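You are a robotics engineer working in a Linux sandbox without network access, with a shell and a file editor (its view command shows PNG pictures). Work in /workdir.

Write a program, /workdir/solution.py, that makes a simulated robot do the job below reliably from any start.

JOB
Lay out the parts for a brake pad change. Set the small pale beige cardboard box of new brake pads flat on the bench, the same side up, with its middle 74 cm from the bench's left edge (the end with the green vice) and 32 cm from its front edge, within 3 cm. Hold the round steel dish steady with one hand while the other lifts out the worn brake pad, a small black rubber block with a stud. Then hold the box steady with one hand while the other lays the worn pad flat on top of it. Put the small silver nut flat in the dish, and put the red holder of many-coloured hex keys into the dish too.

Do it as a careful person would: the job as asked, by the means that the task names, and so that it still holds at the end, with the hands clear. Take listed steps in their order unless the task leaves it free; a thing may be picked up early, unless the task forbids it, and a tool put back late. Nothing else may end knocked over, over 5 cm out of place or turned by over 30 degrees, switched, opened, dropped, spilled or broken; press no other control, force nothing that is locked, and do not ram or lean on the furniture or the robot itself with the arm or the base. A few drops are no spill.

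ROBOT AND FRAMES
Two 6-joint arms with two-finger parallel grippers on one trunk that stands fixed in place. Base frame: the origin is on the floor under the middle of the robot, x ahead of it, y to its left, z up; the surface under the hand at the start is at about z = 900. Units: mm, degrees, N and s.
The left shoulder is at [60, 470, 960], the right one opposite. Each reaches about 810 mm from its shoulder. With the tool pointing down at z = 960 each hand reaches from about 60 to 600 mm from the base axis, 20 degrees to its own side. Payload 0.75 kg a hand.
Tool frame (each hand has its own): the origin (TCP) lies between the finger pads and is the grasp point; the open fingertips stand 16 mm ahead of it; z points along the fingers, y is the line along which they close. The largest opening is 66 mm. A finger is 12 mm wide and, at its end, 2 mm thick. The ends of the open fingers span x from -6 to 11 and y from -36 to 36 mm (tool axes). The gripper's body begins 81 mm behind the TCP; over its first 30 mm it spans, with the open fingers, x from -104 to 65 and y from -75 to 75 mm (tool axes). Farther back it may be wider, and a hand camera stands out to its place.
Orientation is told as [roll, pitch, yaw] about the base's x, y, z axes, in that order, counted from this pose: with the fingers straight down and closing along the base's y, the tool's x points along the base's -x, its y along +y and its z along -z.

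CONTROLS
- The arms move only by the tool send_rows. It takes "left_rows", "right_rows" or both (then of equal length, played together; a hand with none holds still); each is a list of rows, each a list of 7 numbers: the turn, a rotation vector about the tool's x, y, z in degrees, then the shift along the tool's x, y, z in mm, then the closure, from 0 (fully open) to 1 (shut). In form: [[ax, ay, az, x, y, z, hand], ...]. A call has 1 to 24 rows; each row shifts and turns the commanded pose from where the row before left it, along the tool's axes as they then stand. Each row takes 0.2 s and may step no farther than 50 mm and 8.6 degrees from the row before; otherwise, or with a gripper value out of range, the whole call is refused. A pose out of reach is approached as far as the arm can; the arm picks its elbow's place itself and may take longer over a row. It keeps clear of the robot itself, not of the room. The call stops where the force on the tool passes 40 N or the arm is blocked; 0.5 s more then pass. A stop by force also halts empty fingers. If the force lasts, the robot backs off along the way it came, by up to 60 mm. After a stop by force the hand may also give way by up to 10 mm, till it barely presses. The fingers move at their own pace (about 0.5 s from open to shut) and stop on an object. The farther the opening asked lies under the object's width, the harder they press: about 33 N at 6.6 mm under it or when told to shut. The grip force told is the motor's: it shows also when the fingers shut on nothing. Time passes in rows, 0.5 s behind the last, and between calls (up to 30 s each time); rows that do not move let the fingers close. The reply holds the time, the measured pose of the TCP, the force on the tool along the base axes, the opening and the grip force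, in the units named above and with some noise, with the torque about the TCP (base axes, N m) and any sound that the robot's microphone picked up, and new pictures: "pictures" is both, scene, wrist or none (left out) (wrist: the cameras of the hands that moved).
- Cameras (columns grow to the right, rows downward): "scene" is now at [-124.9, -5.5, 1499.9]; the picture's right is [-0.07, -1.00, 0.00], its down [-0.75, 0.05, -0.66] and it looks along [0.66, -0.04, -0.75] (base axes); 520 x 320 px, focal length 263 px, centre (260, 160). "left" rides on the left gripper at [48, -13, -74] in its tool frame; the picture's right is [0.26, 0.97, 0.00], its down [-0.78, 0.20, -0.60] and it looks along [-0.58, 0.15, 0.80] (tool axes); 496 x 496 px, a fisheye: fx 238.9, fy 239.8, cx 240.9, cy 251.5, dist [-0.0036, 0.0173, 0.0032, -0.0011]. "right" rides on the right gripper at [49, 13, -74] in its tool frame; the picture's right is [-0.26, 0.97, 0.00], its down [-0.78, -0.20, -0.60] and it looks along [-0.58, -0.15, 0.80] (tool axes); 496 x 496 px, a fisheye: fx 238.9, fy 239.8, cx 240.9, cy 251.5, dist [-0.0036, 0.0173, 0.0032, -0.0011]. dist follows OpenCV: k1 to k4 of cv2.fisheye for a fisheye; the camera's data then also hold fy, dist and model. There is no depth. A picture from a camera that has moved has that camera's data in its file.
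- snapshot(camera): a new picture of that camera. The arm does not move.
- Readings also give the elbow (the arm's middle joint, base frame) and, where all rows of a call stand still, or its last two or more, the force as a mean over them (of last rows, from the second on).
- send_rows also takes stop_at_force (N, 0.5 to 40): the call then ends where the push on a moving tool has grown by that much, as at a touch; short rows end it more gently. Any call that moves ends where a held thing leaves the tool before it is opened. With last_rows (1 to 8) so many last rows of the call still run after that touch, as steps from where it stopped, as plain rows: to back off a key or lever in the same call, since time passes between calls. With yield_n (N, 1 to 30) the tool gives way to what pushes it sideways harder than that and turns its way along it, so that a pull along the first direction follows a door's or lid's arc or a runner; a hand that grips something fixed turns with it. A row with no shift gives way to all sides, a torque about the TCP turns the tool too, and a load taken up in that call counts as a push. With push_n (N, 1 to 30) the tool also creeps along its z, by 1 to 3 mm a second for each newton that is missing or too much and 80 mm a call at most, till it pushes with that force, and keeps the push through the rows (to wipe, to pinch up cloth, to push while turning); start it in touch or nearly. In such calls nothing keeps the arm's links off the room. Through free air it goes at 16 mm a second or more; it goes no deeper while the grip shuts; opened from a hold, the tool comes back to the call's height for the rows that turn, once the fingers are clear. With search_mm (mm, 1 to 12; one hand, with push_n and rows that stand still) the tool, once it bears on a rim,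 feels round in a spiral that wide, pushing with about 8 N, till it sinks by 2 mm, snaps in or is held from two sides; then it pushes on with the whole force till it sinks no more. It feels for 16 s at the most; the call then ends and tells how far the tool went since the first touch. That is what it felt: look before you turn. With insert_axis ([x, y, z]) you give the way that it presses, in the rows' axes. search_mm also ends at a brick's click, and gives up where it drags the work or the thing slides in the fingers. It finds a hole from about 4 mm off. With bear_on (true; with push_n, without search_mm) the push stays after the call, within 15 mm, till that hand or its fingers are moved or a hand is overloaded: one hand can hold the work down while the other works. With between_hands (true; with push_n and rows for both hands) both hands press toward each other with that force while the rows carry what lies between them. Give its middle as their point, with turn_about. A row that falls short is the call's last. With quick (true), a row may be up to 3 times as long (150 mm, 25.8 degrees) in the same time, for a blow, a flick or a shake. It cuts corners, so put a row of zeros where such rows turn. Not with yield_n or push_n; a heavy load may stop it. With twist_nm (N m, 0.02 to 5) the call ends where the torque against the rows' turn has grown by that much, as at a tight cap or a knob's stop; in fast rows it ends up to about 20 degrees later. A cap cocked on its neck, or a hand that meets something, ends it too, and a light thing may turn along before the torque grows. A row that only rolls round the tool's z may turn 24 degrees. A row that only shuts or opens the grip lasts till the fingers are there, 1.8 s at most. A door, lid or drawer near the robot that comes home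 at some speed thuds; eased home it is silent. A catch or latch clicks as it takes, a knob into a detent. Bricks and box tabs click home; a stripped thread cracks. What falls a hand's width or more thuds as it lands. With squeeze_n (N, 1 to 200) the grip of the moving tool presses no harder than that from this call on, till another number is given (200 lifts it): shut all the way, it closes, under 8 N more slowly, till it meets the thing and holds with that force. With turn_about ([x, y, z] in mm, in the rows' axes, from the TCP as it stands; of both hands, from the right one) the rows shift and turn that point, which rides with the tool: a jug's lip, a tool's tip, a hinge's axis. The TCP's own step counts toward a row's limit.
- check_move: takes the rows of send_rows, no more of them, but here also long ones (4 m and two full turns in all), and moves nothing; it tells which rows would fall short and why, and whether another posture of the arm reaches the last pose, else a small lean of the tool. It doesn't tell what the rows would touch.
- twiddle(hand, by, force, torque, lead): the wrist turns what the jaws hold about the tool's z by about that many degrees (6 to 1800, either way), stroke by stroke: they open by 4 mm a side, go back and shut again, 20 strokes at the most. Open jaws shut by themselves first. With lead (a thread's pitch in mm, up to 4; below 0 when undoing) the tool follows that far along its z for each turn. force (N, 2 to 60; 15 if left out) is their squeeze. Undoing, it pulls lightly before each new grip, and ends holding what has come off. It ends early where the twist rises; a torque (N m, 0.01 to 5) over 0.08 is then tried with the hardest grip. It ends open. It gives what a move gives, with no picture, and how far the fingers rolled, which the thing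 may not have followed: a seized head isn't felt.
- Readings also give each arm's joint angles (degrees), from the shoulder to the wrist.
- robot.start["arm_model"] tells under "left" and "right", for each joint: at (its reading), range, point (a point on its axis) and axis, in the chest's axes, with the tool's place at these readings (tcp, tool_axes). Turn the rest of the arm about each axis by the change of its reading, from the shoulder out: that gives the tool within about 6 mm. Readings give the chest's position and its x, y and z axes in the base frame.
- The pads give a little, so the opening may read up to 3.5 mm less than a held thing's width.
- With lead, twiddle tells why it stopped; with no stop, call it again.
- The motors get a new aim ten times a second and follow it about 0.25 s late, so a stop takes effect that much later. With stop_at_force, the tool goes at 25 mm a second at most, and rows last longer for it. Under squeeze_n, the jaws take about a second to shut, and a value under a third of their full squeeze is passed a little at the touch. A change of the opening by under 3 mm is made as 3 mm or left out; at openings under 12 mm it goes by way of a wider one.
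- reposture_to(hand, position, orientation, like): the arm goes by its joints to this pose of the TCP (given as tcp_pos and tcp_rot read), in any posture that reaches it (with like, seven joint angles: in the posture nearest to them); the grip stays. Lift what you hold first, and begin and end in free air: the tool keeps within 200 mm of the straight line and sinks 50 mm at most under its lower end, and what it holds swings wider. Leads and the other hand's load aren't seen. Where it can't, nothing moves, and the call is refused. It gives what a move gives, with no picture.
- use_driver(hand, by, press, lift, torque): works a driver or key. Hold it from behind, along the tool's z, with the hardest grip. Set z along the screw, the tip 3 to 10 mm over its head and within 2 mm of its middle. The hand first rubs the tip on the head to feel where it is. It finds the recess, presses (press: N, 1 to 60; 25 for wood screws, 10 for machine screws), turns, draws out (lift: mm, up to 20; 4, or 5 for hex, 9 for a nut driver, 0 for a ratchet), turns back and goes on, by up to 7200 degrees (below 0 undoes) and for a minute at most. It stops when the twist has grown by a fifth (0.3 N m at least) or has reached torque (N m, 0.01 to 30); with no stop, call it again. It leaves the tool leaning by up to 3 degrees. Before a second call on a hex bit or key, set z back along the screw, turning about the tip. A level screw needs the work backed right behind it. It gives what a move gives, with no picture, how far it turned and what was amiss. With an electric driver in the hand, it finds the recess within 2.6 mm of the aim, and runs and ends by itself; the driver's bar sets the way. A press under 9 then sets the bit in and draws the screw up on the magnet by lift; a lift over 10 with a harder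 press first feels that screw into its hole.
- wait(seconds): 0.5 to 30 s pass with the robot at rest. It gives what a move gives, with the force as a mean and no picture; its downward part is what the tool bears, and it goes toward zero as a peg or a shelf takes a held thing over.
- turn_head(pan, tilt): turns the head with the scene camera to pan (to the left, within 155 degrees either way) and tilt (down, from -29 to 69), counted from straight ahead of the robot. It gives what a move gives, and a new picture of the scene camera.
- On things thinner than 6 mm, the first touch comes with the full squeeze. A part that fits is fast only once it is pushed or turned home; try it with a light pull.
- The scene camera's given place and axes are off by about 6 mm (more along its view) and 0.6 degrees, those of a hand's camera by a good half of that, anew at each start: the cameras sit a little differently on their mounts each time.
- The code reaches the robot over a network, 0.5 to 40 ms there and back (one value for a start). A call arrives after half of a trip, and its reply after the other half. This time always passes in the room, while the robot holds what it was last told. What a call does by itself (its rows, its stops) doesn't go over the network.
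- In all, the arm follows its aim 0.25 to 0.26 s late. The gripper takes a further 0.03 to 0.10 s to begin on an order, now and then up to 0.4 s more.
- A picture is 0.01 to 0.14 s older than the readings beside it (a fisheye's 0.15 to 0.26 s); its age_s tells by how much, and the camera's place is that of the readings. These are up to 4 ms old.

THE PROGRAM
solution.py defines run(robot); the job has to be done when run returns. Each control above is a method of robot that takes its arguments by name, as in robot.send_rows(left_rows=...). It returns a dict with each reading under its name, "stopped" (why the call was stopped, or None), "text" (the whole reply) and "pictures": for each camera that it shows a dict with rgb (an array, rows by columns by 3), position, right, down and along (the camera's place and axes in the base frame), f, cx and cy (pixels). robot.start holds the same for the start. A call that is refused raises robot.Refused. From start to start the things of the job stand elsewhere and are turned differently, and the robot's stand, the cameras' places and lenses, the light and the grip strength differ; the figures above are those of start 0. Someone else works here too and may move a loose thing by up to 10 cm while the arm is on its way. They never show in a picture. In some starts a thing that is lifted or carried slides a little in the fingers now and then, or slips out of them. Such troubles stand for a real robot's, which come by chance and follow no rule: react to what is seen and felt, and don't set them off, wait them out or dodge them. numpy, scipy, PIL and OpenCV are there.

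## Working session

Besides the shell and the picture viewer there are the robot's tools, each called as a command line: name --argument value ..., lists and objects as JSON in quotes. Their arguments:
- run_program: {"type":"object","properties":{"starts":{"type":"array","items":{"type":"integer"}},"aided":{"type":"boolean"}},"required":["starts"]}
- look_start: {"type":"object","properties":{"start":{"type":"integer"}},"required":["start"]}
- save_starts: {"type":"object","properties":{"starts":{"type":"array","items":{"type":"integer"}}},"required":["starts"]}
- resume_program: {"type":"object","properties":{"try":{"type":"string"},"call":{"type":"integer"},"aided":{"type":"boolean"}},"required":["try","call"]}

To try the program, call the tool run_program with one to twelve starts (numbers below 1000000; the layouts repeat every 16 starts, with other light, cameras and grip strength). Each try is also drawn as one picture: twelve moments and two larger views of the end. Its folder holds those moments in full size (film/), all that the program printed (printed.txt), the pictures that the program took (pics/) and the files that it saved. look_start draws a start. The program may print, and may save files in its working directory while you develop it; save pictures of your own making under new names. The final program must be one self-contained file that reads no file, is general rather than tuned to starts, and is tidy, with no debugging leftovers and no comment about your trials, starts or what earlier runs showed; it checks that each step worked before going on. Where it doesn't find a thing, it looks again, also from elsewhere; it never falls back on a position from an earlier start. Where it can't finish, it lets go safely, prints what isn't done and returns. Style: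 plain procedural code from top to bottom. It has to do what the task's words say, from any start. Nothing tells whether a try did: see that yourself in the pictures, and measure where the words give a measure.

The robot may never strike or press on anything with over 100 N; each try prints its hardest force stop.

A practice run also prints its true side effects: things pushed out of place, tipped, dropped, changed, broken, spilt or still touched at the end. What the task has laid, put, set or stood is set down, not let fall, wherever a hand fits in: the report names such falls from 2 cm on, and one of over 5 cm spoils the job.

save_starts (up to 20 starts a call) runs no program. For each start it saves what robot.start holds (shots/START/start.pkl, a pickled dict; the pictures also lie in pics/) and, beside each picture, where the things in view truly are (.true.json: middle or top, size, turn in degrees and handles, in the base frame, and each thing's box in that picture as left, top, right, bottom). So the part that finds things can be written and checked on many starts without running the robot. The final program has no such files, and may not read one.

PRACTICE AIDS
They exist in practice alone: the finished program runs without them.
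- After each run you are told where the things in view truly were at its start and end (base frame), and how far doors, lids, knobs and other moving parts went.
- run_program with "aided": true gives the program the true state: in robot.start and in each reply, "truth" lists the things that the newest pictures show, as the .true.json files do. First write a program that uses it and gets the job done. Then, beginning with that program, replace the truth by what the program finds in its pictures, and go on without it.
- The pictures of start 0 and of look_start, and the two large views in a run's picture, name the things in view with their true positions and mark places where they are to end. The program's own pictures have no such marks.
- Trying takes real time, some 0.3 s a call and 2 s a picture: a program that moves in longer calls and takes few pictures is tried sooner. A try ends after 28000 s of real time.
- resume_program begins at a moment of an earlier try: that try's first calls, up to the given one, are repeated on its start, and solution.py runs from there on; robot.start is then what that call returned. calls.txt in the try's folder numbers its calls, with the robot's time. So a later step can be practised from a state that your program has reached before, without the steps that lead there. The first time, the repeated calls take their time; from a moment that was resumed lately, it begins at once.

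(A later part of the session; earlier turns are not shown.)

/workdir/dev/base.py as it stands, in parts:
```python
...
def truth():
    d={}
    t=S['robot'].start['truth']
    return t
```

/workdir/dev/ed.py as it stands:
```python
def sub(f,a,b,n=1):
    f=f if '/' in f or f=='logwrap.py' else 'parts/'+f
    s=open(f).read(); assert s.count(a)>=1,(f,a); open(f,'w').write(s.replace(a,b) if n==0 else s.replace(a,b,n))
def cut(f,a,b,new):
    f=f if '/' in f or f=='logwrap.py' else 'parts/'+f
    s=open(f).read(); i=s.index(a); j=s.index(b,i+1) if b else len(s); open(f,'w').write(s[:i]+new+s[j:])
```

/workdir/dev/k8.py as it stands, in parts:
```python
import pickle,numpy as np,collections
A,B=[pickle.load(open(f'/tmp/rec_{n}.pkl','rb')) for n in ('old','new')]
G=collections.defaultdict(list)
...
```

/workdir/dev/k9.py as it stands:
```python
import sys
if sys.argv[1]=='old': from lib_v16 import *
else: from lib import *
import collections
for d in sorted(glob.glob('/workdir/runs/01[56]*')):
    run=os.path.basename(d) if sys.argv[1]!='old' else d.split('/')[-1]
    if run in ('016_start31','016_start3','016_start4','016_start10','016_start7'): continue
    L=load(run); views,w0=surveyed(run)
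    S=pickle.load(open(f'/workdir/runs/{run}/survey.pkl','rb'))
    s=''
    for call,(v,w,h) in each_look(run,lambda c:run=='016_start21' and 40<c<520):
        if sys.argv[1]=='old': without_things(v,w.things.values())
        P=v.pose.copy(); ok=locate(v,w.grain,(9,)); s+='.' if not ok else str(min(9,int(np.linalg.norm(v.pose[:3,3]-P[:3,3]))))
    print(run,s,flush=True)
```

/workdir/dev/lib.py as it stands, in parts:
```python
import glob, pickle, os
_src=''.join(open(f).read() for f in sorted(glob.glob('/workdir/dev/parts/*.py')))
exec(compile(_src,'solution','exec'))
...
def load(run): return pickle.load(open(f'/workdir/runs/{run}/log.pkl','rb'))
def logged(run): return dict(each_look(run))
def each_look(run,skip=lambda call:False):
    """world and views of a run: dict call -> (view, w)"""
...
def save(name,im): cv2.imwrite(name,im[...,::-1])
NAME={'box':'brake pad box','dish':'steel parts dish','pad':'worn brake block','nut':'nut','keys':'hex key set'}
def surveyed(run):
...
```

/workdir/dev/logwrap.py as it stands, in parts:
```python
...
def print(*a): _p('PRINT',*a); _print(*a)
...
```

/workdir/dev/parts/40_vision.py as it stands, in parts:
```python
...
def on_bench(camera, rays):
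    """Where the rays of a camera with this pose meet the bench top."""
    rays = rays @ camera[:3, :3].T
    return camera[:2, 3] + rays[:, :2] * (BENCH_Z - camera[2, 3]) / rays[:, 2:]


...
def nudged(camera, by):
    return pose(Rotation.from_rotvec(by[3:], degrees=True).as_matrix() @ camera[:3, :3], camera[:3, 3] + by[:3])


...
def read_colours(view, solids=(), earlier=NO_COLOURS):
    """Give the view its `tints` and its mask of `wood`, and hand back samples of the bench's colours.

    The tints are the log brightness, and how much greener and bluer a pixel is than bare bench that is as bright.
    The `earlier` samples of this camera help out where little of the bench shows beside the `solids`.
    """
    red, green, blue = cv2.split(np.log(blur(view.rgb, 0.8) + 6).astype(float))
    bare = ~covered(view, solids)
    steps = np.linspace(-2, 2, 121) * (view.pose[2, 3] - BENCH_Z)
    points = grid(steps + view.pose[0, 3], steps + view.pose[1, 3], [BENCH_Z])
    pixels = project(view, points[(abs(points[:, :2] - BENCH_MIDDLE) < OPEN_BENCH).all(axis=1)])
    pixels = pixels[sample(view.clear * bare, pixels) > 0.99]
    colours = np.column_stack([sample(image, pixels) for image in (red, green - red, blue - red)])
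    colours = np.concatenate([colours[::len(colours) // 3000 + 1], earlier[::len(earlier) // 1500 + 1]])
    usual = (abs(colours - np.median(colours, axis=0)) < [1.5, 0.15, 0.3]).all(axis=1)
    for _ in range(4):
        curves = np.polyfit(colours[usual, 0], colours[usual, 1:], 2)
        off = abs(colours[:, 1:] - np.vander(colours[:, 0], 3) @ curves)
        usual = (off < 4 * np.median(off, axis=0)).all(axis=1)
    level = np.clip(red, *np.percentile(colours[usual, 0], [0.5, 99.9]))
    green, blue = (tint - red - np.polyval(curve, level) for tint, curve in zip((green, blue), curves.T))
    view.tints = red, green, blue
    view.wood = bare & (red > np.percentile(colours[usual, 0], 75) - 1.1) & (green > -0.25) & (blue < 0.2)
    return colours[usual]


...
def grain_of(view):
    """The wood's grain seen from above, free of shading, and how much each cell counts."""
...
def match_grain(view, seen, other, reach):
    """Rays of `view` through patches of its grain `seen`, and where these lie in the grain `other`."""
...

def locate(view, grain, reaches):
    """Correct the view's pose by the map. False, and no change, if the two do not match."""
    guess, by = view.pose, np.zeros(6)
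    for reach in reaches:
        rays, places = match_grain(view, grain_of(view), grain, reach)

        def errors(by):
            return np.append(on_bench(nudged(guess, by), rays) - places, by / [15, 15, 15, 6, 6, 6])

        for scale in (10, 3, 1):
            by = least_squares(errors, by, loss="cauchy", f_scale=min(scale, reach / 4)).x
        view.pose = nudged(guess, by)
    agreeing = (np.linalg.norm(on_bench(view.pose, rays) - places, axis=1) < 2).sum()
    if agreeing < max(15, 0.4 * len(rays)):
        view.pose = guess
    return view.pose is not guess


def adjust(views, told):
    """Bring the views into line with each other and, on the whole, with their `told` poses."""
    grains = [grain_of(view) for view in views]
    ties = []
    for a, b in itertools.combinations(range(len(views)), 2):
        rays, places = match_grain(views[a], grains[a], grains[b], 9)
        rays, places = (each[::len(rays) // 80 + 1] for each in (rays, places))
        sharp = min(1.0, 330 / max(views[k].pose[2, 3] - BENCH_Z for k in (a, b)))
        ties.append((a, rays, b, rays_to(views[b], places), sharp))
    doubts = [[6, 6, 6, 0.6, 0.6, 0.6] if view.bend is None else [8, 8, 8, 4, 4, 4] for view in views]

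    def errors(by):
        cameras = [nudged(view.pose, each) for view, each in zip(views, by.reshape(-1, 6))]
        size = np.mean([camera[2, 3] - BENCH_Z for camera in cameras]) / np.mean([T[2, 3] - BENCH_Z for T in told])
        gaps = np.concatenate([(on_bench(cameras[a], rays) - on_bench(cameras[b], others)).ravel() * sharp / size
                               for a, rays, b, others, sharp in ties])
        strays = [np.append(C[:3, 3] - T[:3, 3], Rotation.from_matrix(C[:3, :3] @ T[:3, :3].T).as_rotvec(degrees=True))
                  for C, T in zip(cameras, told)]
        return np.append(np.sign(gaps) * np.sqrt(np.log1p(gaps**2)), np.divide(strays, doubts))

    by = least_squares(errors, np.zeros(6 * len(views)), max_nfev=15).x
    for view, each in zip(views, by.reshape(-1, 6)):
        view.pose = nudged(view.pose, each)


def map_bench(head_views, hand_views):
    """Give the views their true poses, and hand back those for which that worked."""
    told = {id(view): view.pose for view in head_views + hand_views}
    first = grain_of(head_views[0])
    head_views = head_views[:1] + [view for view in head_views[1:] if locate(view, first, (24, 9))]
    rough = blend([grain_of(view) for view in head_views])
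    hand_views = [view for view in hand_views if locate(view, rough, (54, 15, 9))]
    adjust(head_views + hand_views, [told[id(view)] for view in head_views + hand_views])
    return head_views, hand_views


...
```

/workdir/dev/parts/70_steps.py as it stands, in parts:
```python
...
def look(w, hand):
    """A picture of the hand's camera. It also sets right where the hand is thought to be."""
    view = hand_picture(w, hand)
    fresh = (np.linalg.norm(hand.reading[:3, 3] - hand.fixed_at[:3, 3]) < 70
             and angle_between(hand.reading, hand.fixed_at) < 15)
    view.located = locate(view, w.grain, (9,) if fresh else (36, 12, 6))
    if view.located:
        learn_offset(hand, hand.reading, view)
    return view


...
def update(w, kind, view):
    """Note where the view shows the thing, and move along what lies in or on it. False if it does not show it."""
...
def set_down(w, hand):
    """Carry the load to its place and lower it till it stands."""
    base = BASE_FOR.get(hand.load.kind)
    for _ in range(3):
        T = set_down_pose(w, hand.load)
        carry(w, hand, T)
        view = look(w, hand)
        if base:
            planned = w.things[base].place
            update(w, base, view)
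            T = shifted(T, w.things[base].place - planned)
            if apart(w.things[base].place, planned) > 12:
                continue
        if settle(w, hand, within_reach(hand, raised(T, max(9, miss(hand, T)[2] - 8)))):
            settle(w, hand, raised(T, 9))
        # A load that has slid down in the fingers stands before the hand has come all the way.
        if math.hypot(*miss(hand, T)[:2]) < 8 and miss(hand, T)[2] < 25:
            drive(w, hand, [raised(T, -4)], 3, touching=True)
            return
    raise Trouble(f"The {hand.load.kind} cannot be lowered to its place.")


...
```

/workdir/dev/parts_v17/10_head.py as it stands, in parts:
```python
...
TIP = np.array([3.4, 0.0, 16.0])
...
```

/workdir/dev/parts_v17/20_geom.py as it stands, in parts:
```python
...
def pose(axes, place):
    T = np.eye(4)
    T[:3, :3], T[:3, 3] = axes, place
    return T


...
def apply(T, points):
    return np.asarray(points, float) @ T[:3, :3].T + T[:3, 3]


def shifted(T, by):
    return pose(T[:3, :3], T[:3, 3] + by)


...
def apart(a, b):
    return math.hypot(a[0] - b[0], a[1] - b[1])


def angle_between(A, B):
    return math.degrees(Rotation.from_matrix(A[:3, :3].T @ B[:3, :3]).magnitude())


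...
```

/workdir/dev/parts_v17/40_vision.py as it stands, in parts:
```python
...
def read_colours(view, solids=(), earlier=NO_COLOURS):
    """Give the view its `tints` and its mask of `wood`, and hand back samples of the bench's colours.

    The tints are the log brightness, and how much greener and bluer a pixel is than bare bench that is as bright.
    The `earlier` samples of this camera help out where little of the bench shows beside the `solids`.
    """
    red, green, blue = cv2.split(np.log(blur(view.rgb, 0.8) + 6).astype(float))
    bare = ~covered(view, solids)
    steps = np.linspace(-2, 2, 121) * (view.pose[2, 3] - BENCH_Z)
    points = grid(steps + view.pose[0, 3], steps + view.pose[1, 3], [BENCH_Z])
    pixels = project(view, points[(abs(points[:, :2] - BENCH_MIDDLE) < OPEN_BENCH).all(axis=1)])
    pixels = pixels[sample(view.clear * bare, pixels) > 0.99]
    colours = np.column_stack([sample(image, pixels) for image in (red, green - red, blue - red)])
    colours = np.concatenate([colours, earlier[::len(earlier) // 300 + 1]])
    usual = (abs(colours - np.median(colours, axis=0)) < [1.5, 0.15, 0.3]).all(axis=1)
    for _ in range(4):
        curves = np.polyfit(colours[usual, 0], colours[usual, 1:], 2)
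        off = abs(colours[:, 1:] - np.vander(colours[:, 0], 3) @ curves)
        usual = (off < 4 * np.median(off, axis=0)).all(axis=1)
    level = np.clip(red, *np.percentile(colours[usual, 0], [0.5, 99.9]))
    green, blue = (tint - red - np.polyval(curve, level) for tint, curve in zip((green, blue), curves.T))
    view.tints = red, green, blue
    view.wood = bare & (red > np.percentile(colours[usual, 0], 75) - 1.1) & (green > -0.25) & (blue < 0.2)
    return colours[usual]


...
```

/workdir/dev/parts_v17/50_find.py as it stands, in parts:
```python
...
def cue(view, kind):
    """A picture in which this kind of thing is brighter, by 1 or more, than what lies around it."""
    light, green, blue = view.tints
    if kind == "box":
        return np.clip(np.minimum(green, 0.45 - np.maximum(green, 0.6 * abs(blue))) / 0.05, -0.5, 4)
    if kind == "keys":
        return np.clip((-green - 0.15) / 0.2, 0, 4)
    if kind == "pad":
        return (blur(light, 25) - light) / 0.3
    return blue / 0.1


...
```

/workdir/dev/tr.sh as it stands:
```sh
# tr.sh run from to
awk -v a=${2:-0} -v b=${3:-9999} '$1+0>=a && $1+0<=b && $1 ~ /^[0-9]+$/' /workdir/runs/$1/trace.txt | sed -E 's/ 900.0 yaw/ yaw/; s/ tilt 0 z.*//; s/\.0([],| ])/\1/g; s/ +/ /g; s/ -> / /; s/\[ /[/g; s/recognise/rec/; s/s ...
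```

View /tmp/m.png

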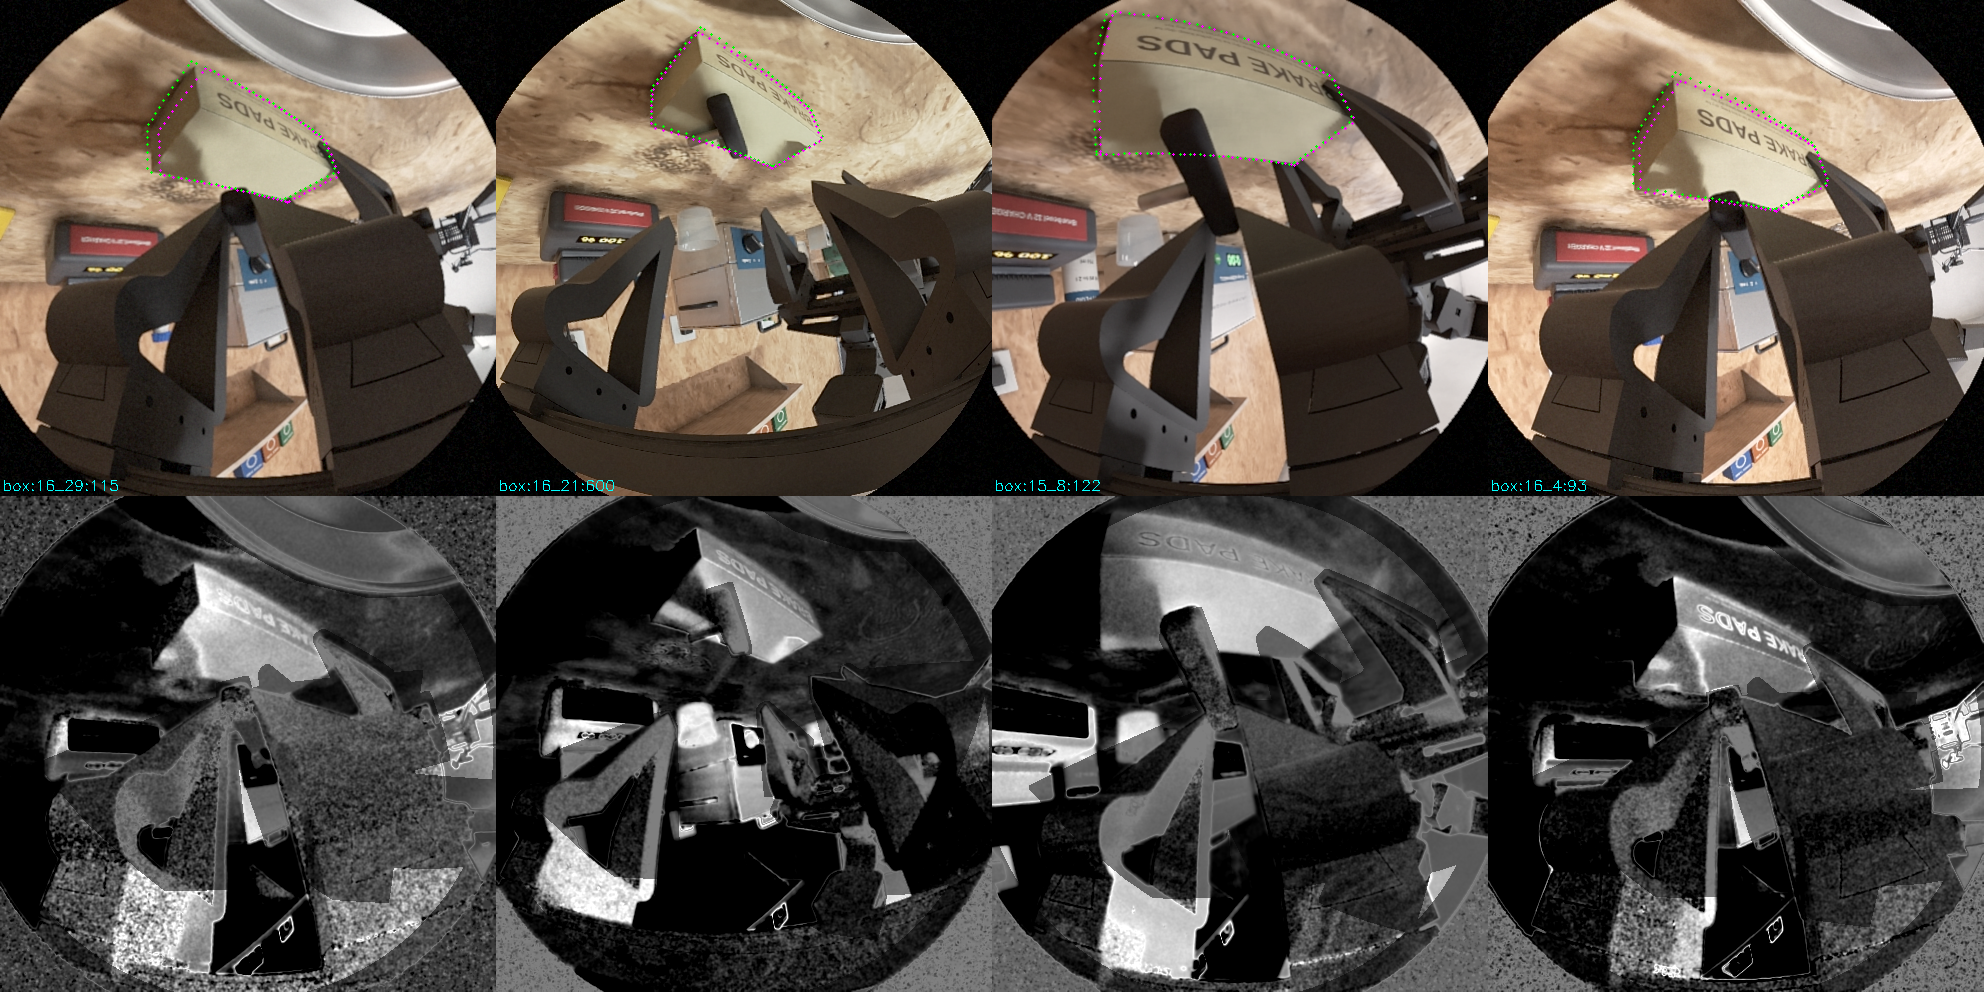

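```bash
cd /workdir/dev; export OMP_NUM_THREADS=1 OPENBLAS_NUM_THREADS=1; cat > m1.py <<'EOF'
# box recognition under variants
import sys,glob,os,re
src=''.join(open(f).read() for f in sorted(glob.glob('/workdir/dev/parts/*.py')))
lib=open('lib.py').read().split('\n',3)[3]
def variant(floor,tan,own,ear):
    s=src.replace('/ 0.05, -0.5, 4)','/ 0.05, %s, 4)'%floor).replace('// 3000 + 1','// %d + 1'%own).replace('// 1500 + 1','// %d + 1'%ear)
    if tan: s=s.replace('np.linspace(-2, 2, 121) *','np.tan(np.linspace(-1.1, 1.1, 121)) *')
    g={'glob':glob,'os':os}; exec('import pickle\n'+s+lib,g); return g
import pickle,numpy as np
keys=[k for k in pickle.load(open('/tmp/rec_old.pkl','rb')) if k[2]=='box']
for v in eval(sys.argv[1]):
    g=variant(*v); R=[]
    for run in sorted({k[0] for k in keys}):
        calls={k[1] for k in keys if k[0]==run}
        for call,(view,w,h) in g['each_look'](run,lambda c:c not in calls):
            t=w.things['box']; q=w.truth['brake pad box']
            sc,*spot=g['rated']('box',np.append(t.place,t.yaw),g['sights'](w,[view],'box',900))
            R.append((sc,np.linalg.norm(np.array(spot[:2])-q['centre'][:2]),bool(h.load),run,call))
    for held in (False,True):
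        r=[x for x in R if x[2]==held]; a=np.array([x[:2] for x in r])
        print(v,held,len(r),np.percentile(a[:,0],[0,5,25,50]).round(2),np.percentile(a[:,1],[50,95,100]).round(1),' '.join('%s:%d'%(x[3][1:3]+'_'+x[3][9:],x[4]) for x in sorted(r)[:3]),flush=True)
EOF
python3 m1.py '[(-3,0,3000,1500),(-0.5,1,3000,1500),(-3,1,3000,1500)]' > /tmp/a.txt & python3 m1.py '[(-3,0,30000,300),(-0.5,1,30000,300),(-3,1,30000,300)]' > /tmp/b.txt; wait; cat /tmp/a.txt /tmp/b.txt
```

```text
(-3, 0, 3000, 1500) False 129 [0.69 0.78 0.91 0.96] [2.9 5.9 7.9] 16_21:600 16_30:100 16_29:30
(-3, 0, 3000, 1500) True 19 [0.67 0.72 0.77 0.86] [ 3.9 13.7 21.2] 16_21:590 16_7:95 16_4:93
(-0.5, 1, 3000, 1500) False 129 [0.62 0.67 0.91 0.96] [3.  5.6 7.9] 16_4:105 15_4:100 16_10:116
(-0.5, 1, 3000, 1500) True 19 [0.61 0.65 0.7  0.74] [ 4.8 22.2 26.8] 16_4:93 16_21:590 16_10:106
(-3, 1, 3000, 1500) False 129 [0.74 0.81 0.91 0.96] [2.8 5.9 7.9] 16_4:105 16_29:30 16_30:100
(-3, 1, 3000, 1500) True 19 [0.69 0.72 0.77 0.86] [ 4.6 13.7 21.3] 16_21:590 16_4:93 16_7:95
(-3, 0, 30000, 300) False 129 [0.72 0.8  0.91 0.96] [3.  5.5 7.9] 16_21:600 16_29:30 16_29:125
(-3, 0, 30000, 300) True 19 [0.72 0.77 0.87 0.9 ] [ 3.8  8.9 12.9] 16_7:95 16_3:92 16_10:106
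(-0.5, 1, 30000, 300) False 129 [0.62 0.69 0.92 0.96] [3.  5.9 7.9] 15_4:100 16_30:100 16_4:105
(-0.5, 1, 30000, 300) True 19 [0.63 0.66 0.75 0.87] [ 4.4  8.8 12.6] 16_16:100 16_3:92 16_7:95
(-3, 1, 30000, 300) False 129 [0.73 0.82 0.91 0.96] [3.  5.9 7.9] 16_29:30 16_30:100 16_21:47
(-3, 1, 30000, 300) True 19 [0.72 0.77 0.85 0.89] [ 3.9  8.8 12.9] 16_7:95 16_16:100 16_3:92
```

```bash
cd /workdir/dev; export OMP_NUM_THREADS=1 OPENBLAS_NUM_THREADS=1; cat > /tmp/e.py <<'EOF'
from ed import *
sub('40_vision.py','''    colours = np.concatenate([colours[::len(colours) // 3000 + 1], earlier[::len(earlier) // 1500 + 1]])
''','''    colours = np.concatenate([colours, earlier[::len(earlier) // 300 + 1]])
''')
sub('50_find.py','/ 0.05, -0.5, 4)','/ 0.05, -3, 4)')
sub('70_steps.py','''            planned = w.things[base].place
            update(w, base, view)
            T = shifted(T, w.things[base].place - planned)
            if apart(w.things[base].place, planned) > 12:
                continue
''','''            planned = w.things[base]
            update(w, base, view)
            if apart(w.things[base].place, planned.place) < 12:
                T = shifted(T, w.things[base].place - planned.place)
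            elif base == "box":
                w.things[base] = planned  # The other hand holds it, so it cannot have moved that far.
            else:
                continue
''')
EOF
PYTHONPATH=. python3 /tmp/e.py; cat j3.py; (python3 j3.py '01[45]*' 0 > /tmp/a.txt 2>&1 &  python3 j3.py '016*' 0 > /tmp/b.txt 2>&1; wait); cat /tmp/a.txt /tmp/b.txt | cut -c1-260
```

```text
from lib import *
import sys
def profile(views,angle):
    wood, weight = blend([(wood, sharp * (sharp > 0.25)) for wood, sharp in (from_above(view, [view.wood]) for view in views)])
    seen = (weight > 0) & (map_points()[..., 0] < BENCH_MIDDLE[0] + OPEN_BENCH[0])
    points, wood = map_points()[seen], wood[seen]
    far = points @ heading(angle); cell = ((far - far.min()) / 2).astype(int); count = np.bincount(cell); share = np.bincount(cell, wood) / (count + 1e-9)
    drop = (share[:-4] - share[4:]) * np.minimum(count[:-4], count[4:]); step = np.convolve(drop, [1, 2, 3, 2, 1], "same") / 9
    k=np.argmax(step); s=step.copy(); s[max(0,k-10):k+10]=0
    return '%.0f/%.0f'%(step[k],s.max())
for d in sorted(glob.glob('/workdir/runs/'+sys.argv[1]))[int(sys.argv[2])::2]:
    run=os.path.basename(d)
    views,w=surveyed(run); out=[]
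    a,f=find_edge(views,180+np.arange(-8,8.1,.25)); b,l=find_edge(views,[a-90]); out.append('edges %.1f %.0f %.0f %s %s'%(a,f,l,profile(views,a),profile(views,b)))
    for k in KINDS:
        t=find(w,k,views); 
        if t: w.things[k]=t
        best=w.found[0] if w.found else [0,0,0]
        false=[f for f in w.found if apart(f[1:3],best[1:3])>15][:1]
        q=w.truth.get(NAME[k]); e=apart(best[1:3],np.array(q['centre'][:2])-[10*(k=='pad'),0]) if q else -1
        out.append('%s %.2f(%.0f)/%s'%(k,best[0],e,'%.2f'%false[0][0]+('@%.0f,%.0f'%false[0][1:3] if k=='nut' else '') if false else '-'))
    print(run[1:3]+'_'+run[9:],*out,flush=True)
14_1 edges 179.8 -248 796 952/157 158/43 dish 0.91(4)/0.42 box 0.70(4)/0.39 keys 0.81(4)/0.30 pad 0.99(4)/- nut 0.91(5)/0.59@592,-431
15_10 edges 180.2 -249 795 981/148 160/48 dish 0.93(3)/0.45 box 0.76(2)/0.38 keys 0.76(1)/0.32 pad 0.96(3)/- nut 0.92(3)/0.60@610,-439
15_3 edges 180.2 -253 799 630/131 190/67 dish 0.89(3)/0.38 box 0.69(4)/0.35 keys 0.78(4)/0.30 pad 0.98(4)/- nut 0.93(1)/0.52@604,-464
15_6 edges 180.2 -249 799 983/138 155/48 dish 0.91(3)/0.37 box 0.71(3)/0.39 keys 0.77(2)/0.20 pad 0.99(3)/- nut 0.89(4)/0.61@600,-429
15_8 edges 180.2 -247 699 912/158 251/36 dish 0.86(2)/0.58 box 0.86(4)/0.40 keys 0.86(2)/0.53 pad 0.99(2)/- nut 0.94(4)/0.59@573,294
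16_10 edges 180.2 -249 795 984/154 162/47 dish 0.95(2)/0.45 box 0.77(2)/0.39 keys 0.77(1)/0.32 pad 0.96(2)/- nut 0.91(3)/0.65@577,-389
16_21 edges 179.8 -250 802 887/137 159/48 dish 0.93(1)/0.48 box 0.76(1)/0.37 keys 0.85(4)/0.32 pad 0.96(1)/- nut 0.93(1)/0.63@577,-394
16_29 edges 179.8 -250 786 794/156 156/63 dish 0.95(4)/0.43 box 0.79(6)/0.34 keys 0.78(5)/0.32 pad 0.97(5)/- nut 0.98(5)/0.71@607,-437
16_30 edges 180.2 -255 841 853/140 121/60 dish 0.92(2)/0.46 box 0.90(2)/0.34 keys 0.66(2)/0.27 pad 0.98(2)/- nut 0.96(2)/0.65@581,-341
16_4 edges 180.2 -251 789 947/163 166/44 dish 0.95(3)/0.44 box 0.74(4)/0.42 keys 0.83(3)/0.29 pad 0.97(3)/- nut 0.88(4)/0.68@577,-390
```

```bash
cd /workdir/dev; export OMP_NUM_THREADS=1 OPENBLAS_NUM_THREADS=1; W=200 sh tr.sh 016_start29 24 50; cat > m2.py <<'EOF'
from lib import *
import sys
for a in sys.argv[1:]:
    run,c=a.split(':'); run='0'+run.replace('_','_start')
    v,w,h=dict(each_look(run,lambda k:k!=int(c)))[int(c)]
    for i in range(6):
        P=v.pose.copy(); rays,pl=match_grain(v,grain_of(v),w.grain,9); ag=(np.linalg.norm(on_bench(v.pose,rays)-pl,axis=1)<2).sum()
        ok=locate(v,w.grain,(9,)); print(a,ok,len(rays),ag,v.pose[:3,3]-P[:3,3],round(angle_between(P,v.pose),2),apply(v.pose@np.linalg.inv(h.mount),TIP), pl.min(0),pl.max(0))
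EOF
python3 m2.py 16_29:30
```

```text
 27 map_bench 2 7 (43s)
 27 find_edge [179.8 -247.7] 
 27 find_edge [89.8 790.3] 
 27 find dish [94. 44. 43.] dish 417.4 -23.3 yaw -0 | true [420, -20] yaw -90.0
 27 find box [77. 34. 32.] box 430.6 211.7 yaw 89.5 | true [432, 218] yaw -90.0
 27 find keys [78. 35. 16.] keys 506.2 -132.8 yaw -0.3 | true [510, -130] yaw 0.0
 27 find pad [98. 98. 98.] pad 417.1 -23.8 914 yaw 89.7 | true [430, -20] yaw -90.0
 27 find nut [97. 52. 47.] nut 391.7 75 yaw 0 | true [394, 80] yaw -114.0
 27 survey goal [552.9 47.9 900. ] (94s)
 27 close_in box left cost 4.2 [430.6 211.7 913.9] az -90 tilt 40 tw -90 offset 0 open 66
 30 look left off [9.9 -11.3 12.3] [2.2 0.6 -2.2] tip [439.9 197.1 993.6] 
 30 rec 0.66 box 433.2 211.7 yaw 89.3 | true [432, 218] yaw -90.0
 32 settle 2 calls miss [-0.2 -0.7 -2.2] stretch 423 
 34 look left off [6. -4. 9.7] [-0.7 -3.9 -2.3] tip [429.8 217.3 941.8] 
 34 rec 0.57 no box 433.2 211.7 yaw 89.3 | true [432, 218] yaw -90.0
 34 find box [72. 72. 59.] box 430.1 210.1 yaw 90 | true [432, 218] yaw -90.0
 35 settle 1 calls miss [0.9 -1.2 -1.8] stretch 410 
 36 drive touch miss [-0.5 -0.9 -0.3] F [4.5, -1.5, 4.5] 
 37 open left 0: 48.6 force 19.5 
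 37 set_down box
 37 carry [552.9 47.9 913.9] az -80 tilt 40 tw -80
 37 low_legs [(18, 18)] 
 38 settle 1 calls miss [-2. 1.1 -2.5] stretch 415 
 39 carry width 48.6 tip [553.7 48. 932.8] 
 41 look left NL off [6. -4. 9.7] [-0.7 -3.9 -2.3] tip [553.7 47.9 932.8] 
 42 settle 1 calls miss [0.4 -0.1 1.5] stretch 566 
 43 settle 1 calls miss [-0.5 -0.6 0.4] stretch 566 
 44 drive touch miss [0.8 -0.6 4.3] F [10.6, -6.6, 9.4] 
 45 open left 66: 65.6 force 0 
 46 relocate box
 48 look left off [-0.8 -0.6 6.4] [1.3 -3.8 -1.7] tip [546.5 51.6 963.2] 
 48 rec 0.75 box 546.9 53.5 yaw 98.4 | true [552, 60] yaw -81.0
 48 lies_right ('box', True) 
 48 lies_right ('box', True) 
 48 close_in dish left cost 15.2 [417.4 45.7 931. ] az -90 tilt 22 tw -0 offset open 34.0
 50 open left 34: 33.5 force 0.1 
16_29:30 True 60 25 [ -7.45   8.05 -10.91] 4.86 [435.14 202.59 990.69] [274.69  87.16] [668.03 232.12]
16_29:30 True 120 94 [-0.91  0.88 -1.28] 0.54 [434.62 203.26 990.28] [290.77  13.71] [682.21 230.7 ]
16_29:30 True 117 117 [ 0.08 -0.06  0.14] 0.05 [434.66 203.21 990.35] [290.38  35.91] [679.98 230.53]
16_29:30 True 117 117 [ 0.01 -0.02  0.03] 0.01 [434.66 203.2  990.36] [290.44  35.85] [679.93 230.55]
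16_29:30 True 117 117 [ 0.   -0.    0.01] 0.0 [434.66 203.2  990.37] [290.46  35.8 ] [679.94 230.56]
16_29:30 True 117 117 [ 0. -0.  0.] 0.0 [434.67 203.2  990.37] [290.46  35.8 ] [679.94 230.56]
```

```bash
cd /workdir/dev; export OMP_NUM_THREADS=1 OPENBLAS_NUM_THREADS=1; cat > /tmp/e.py <<'EOF'
from ed import *
cut('40_vision.py','def locate(','def adjust(','''def locate(view, grain, reach):
    """Correct the view's pose, which is up to `reach` mm off, by the map. False, and no change, if they do not match."""
    guess, by = view.pose, np.zeros(6)
    for _ in range(6):
        rays, places = match_grain(view, grain_of(view), grain, reach)

        def errors(by):
            return np.append(on_bench(nudged(guess, by), rays) - places, by / [15, 15, 15, 6, 6, 6])

        for scale in (10, 3, 1):
            by = least_squares(errors, by, loss="cauchy", f_scale=min(scale, reach / 4)).x
        before, view.pose = view.pose, nudged(guess, by)
        if reach == 9 and np.linalg.norm(view.pose[:3, 3] - before[:3, 3]) < 2:
            break
        reach = max(9, reach / 3)
    agreeing = (np.linalg.norm(on_bench(view.pose, rays) - places, axis=1) < 2).sum()
    if agreeing < max(15, 0.4 * len(rays)):
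        view.pose = guess
    return view.pose is not guess


''')
sub('40_vision.py','locate(view, first, (24, 9))','locate(view, first, 24)')
sub('40_vision.py','locate(view, rough, (54, 15, 9))','locate(view, rough, 54)')
sub('70_steps.py','(9,) if fresh else (36, 12, 6))','9 if fresh else 36)')
EOF
PYTHONPATH=. python3 /tmp/e.py; sed -i 's/locate(v,w.grain,(9,))/locate(v,w.grain,9)/' k9.py m2.py; time python3 k9.py new; sh build.sh; cat smoke.py; python3 smoke.py 2>&1 | tail -3
```

```text
015_start10 0001.0010000001001.00.0010000000
015_start11 00.101..0000000000000
015_start3 00.0012.0043000.00000000004000
015_start4 00.1000.01100000000001000
015_start6 00.00.1.000000.000000
015_start7 00.00..0...01..00...00010
015_start8 00.06..001.11.000.001000
015_start9 00.0000.000000.100000
016_start16 00.000.00.0000000000000
016_start21 0000000.0000.02.0000000000000
016_start28 100000.0000.1030010000100
016_start29 90.1000000.1.000000000000000
016_start30 00.0000.00.0000000010
1503 ../solution.py
import pickle,os,runpy
os.chdir('/tmp')
L=pickle.load(open('/workdir/runs/011_start0/log.pkl','rb'))
class R:
    start=L[0][2]
    class Refused(Exception): pass
    n=0
    def __getattr__(s,name):
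        def f(**k):
            R.n+=1
            assert L[R.n][0]==name,(R.n,L[R.n][0],name)
            return L[R.n][2]
        return f
runpy.run_path('/workdir/solution.py')['run'](R())
CRASH AssertionError((37, 'wait', 'send_rows'))
real	1m38.996s
user	1m40.269s
sys	0m3.057s
```

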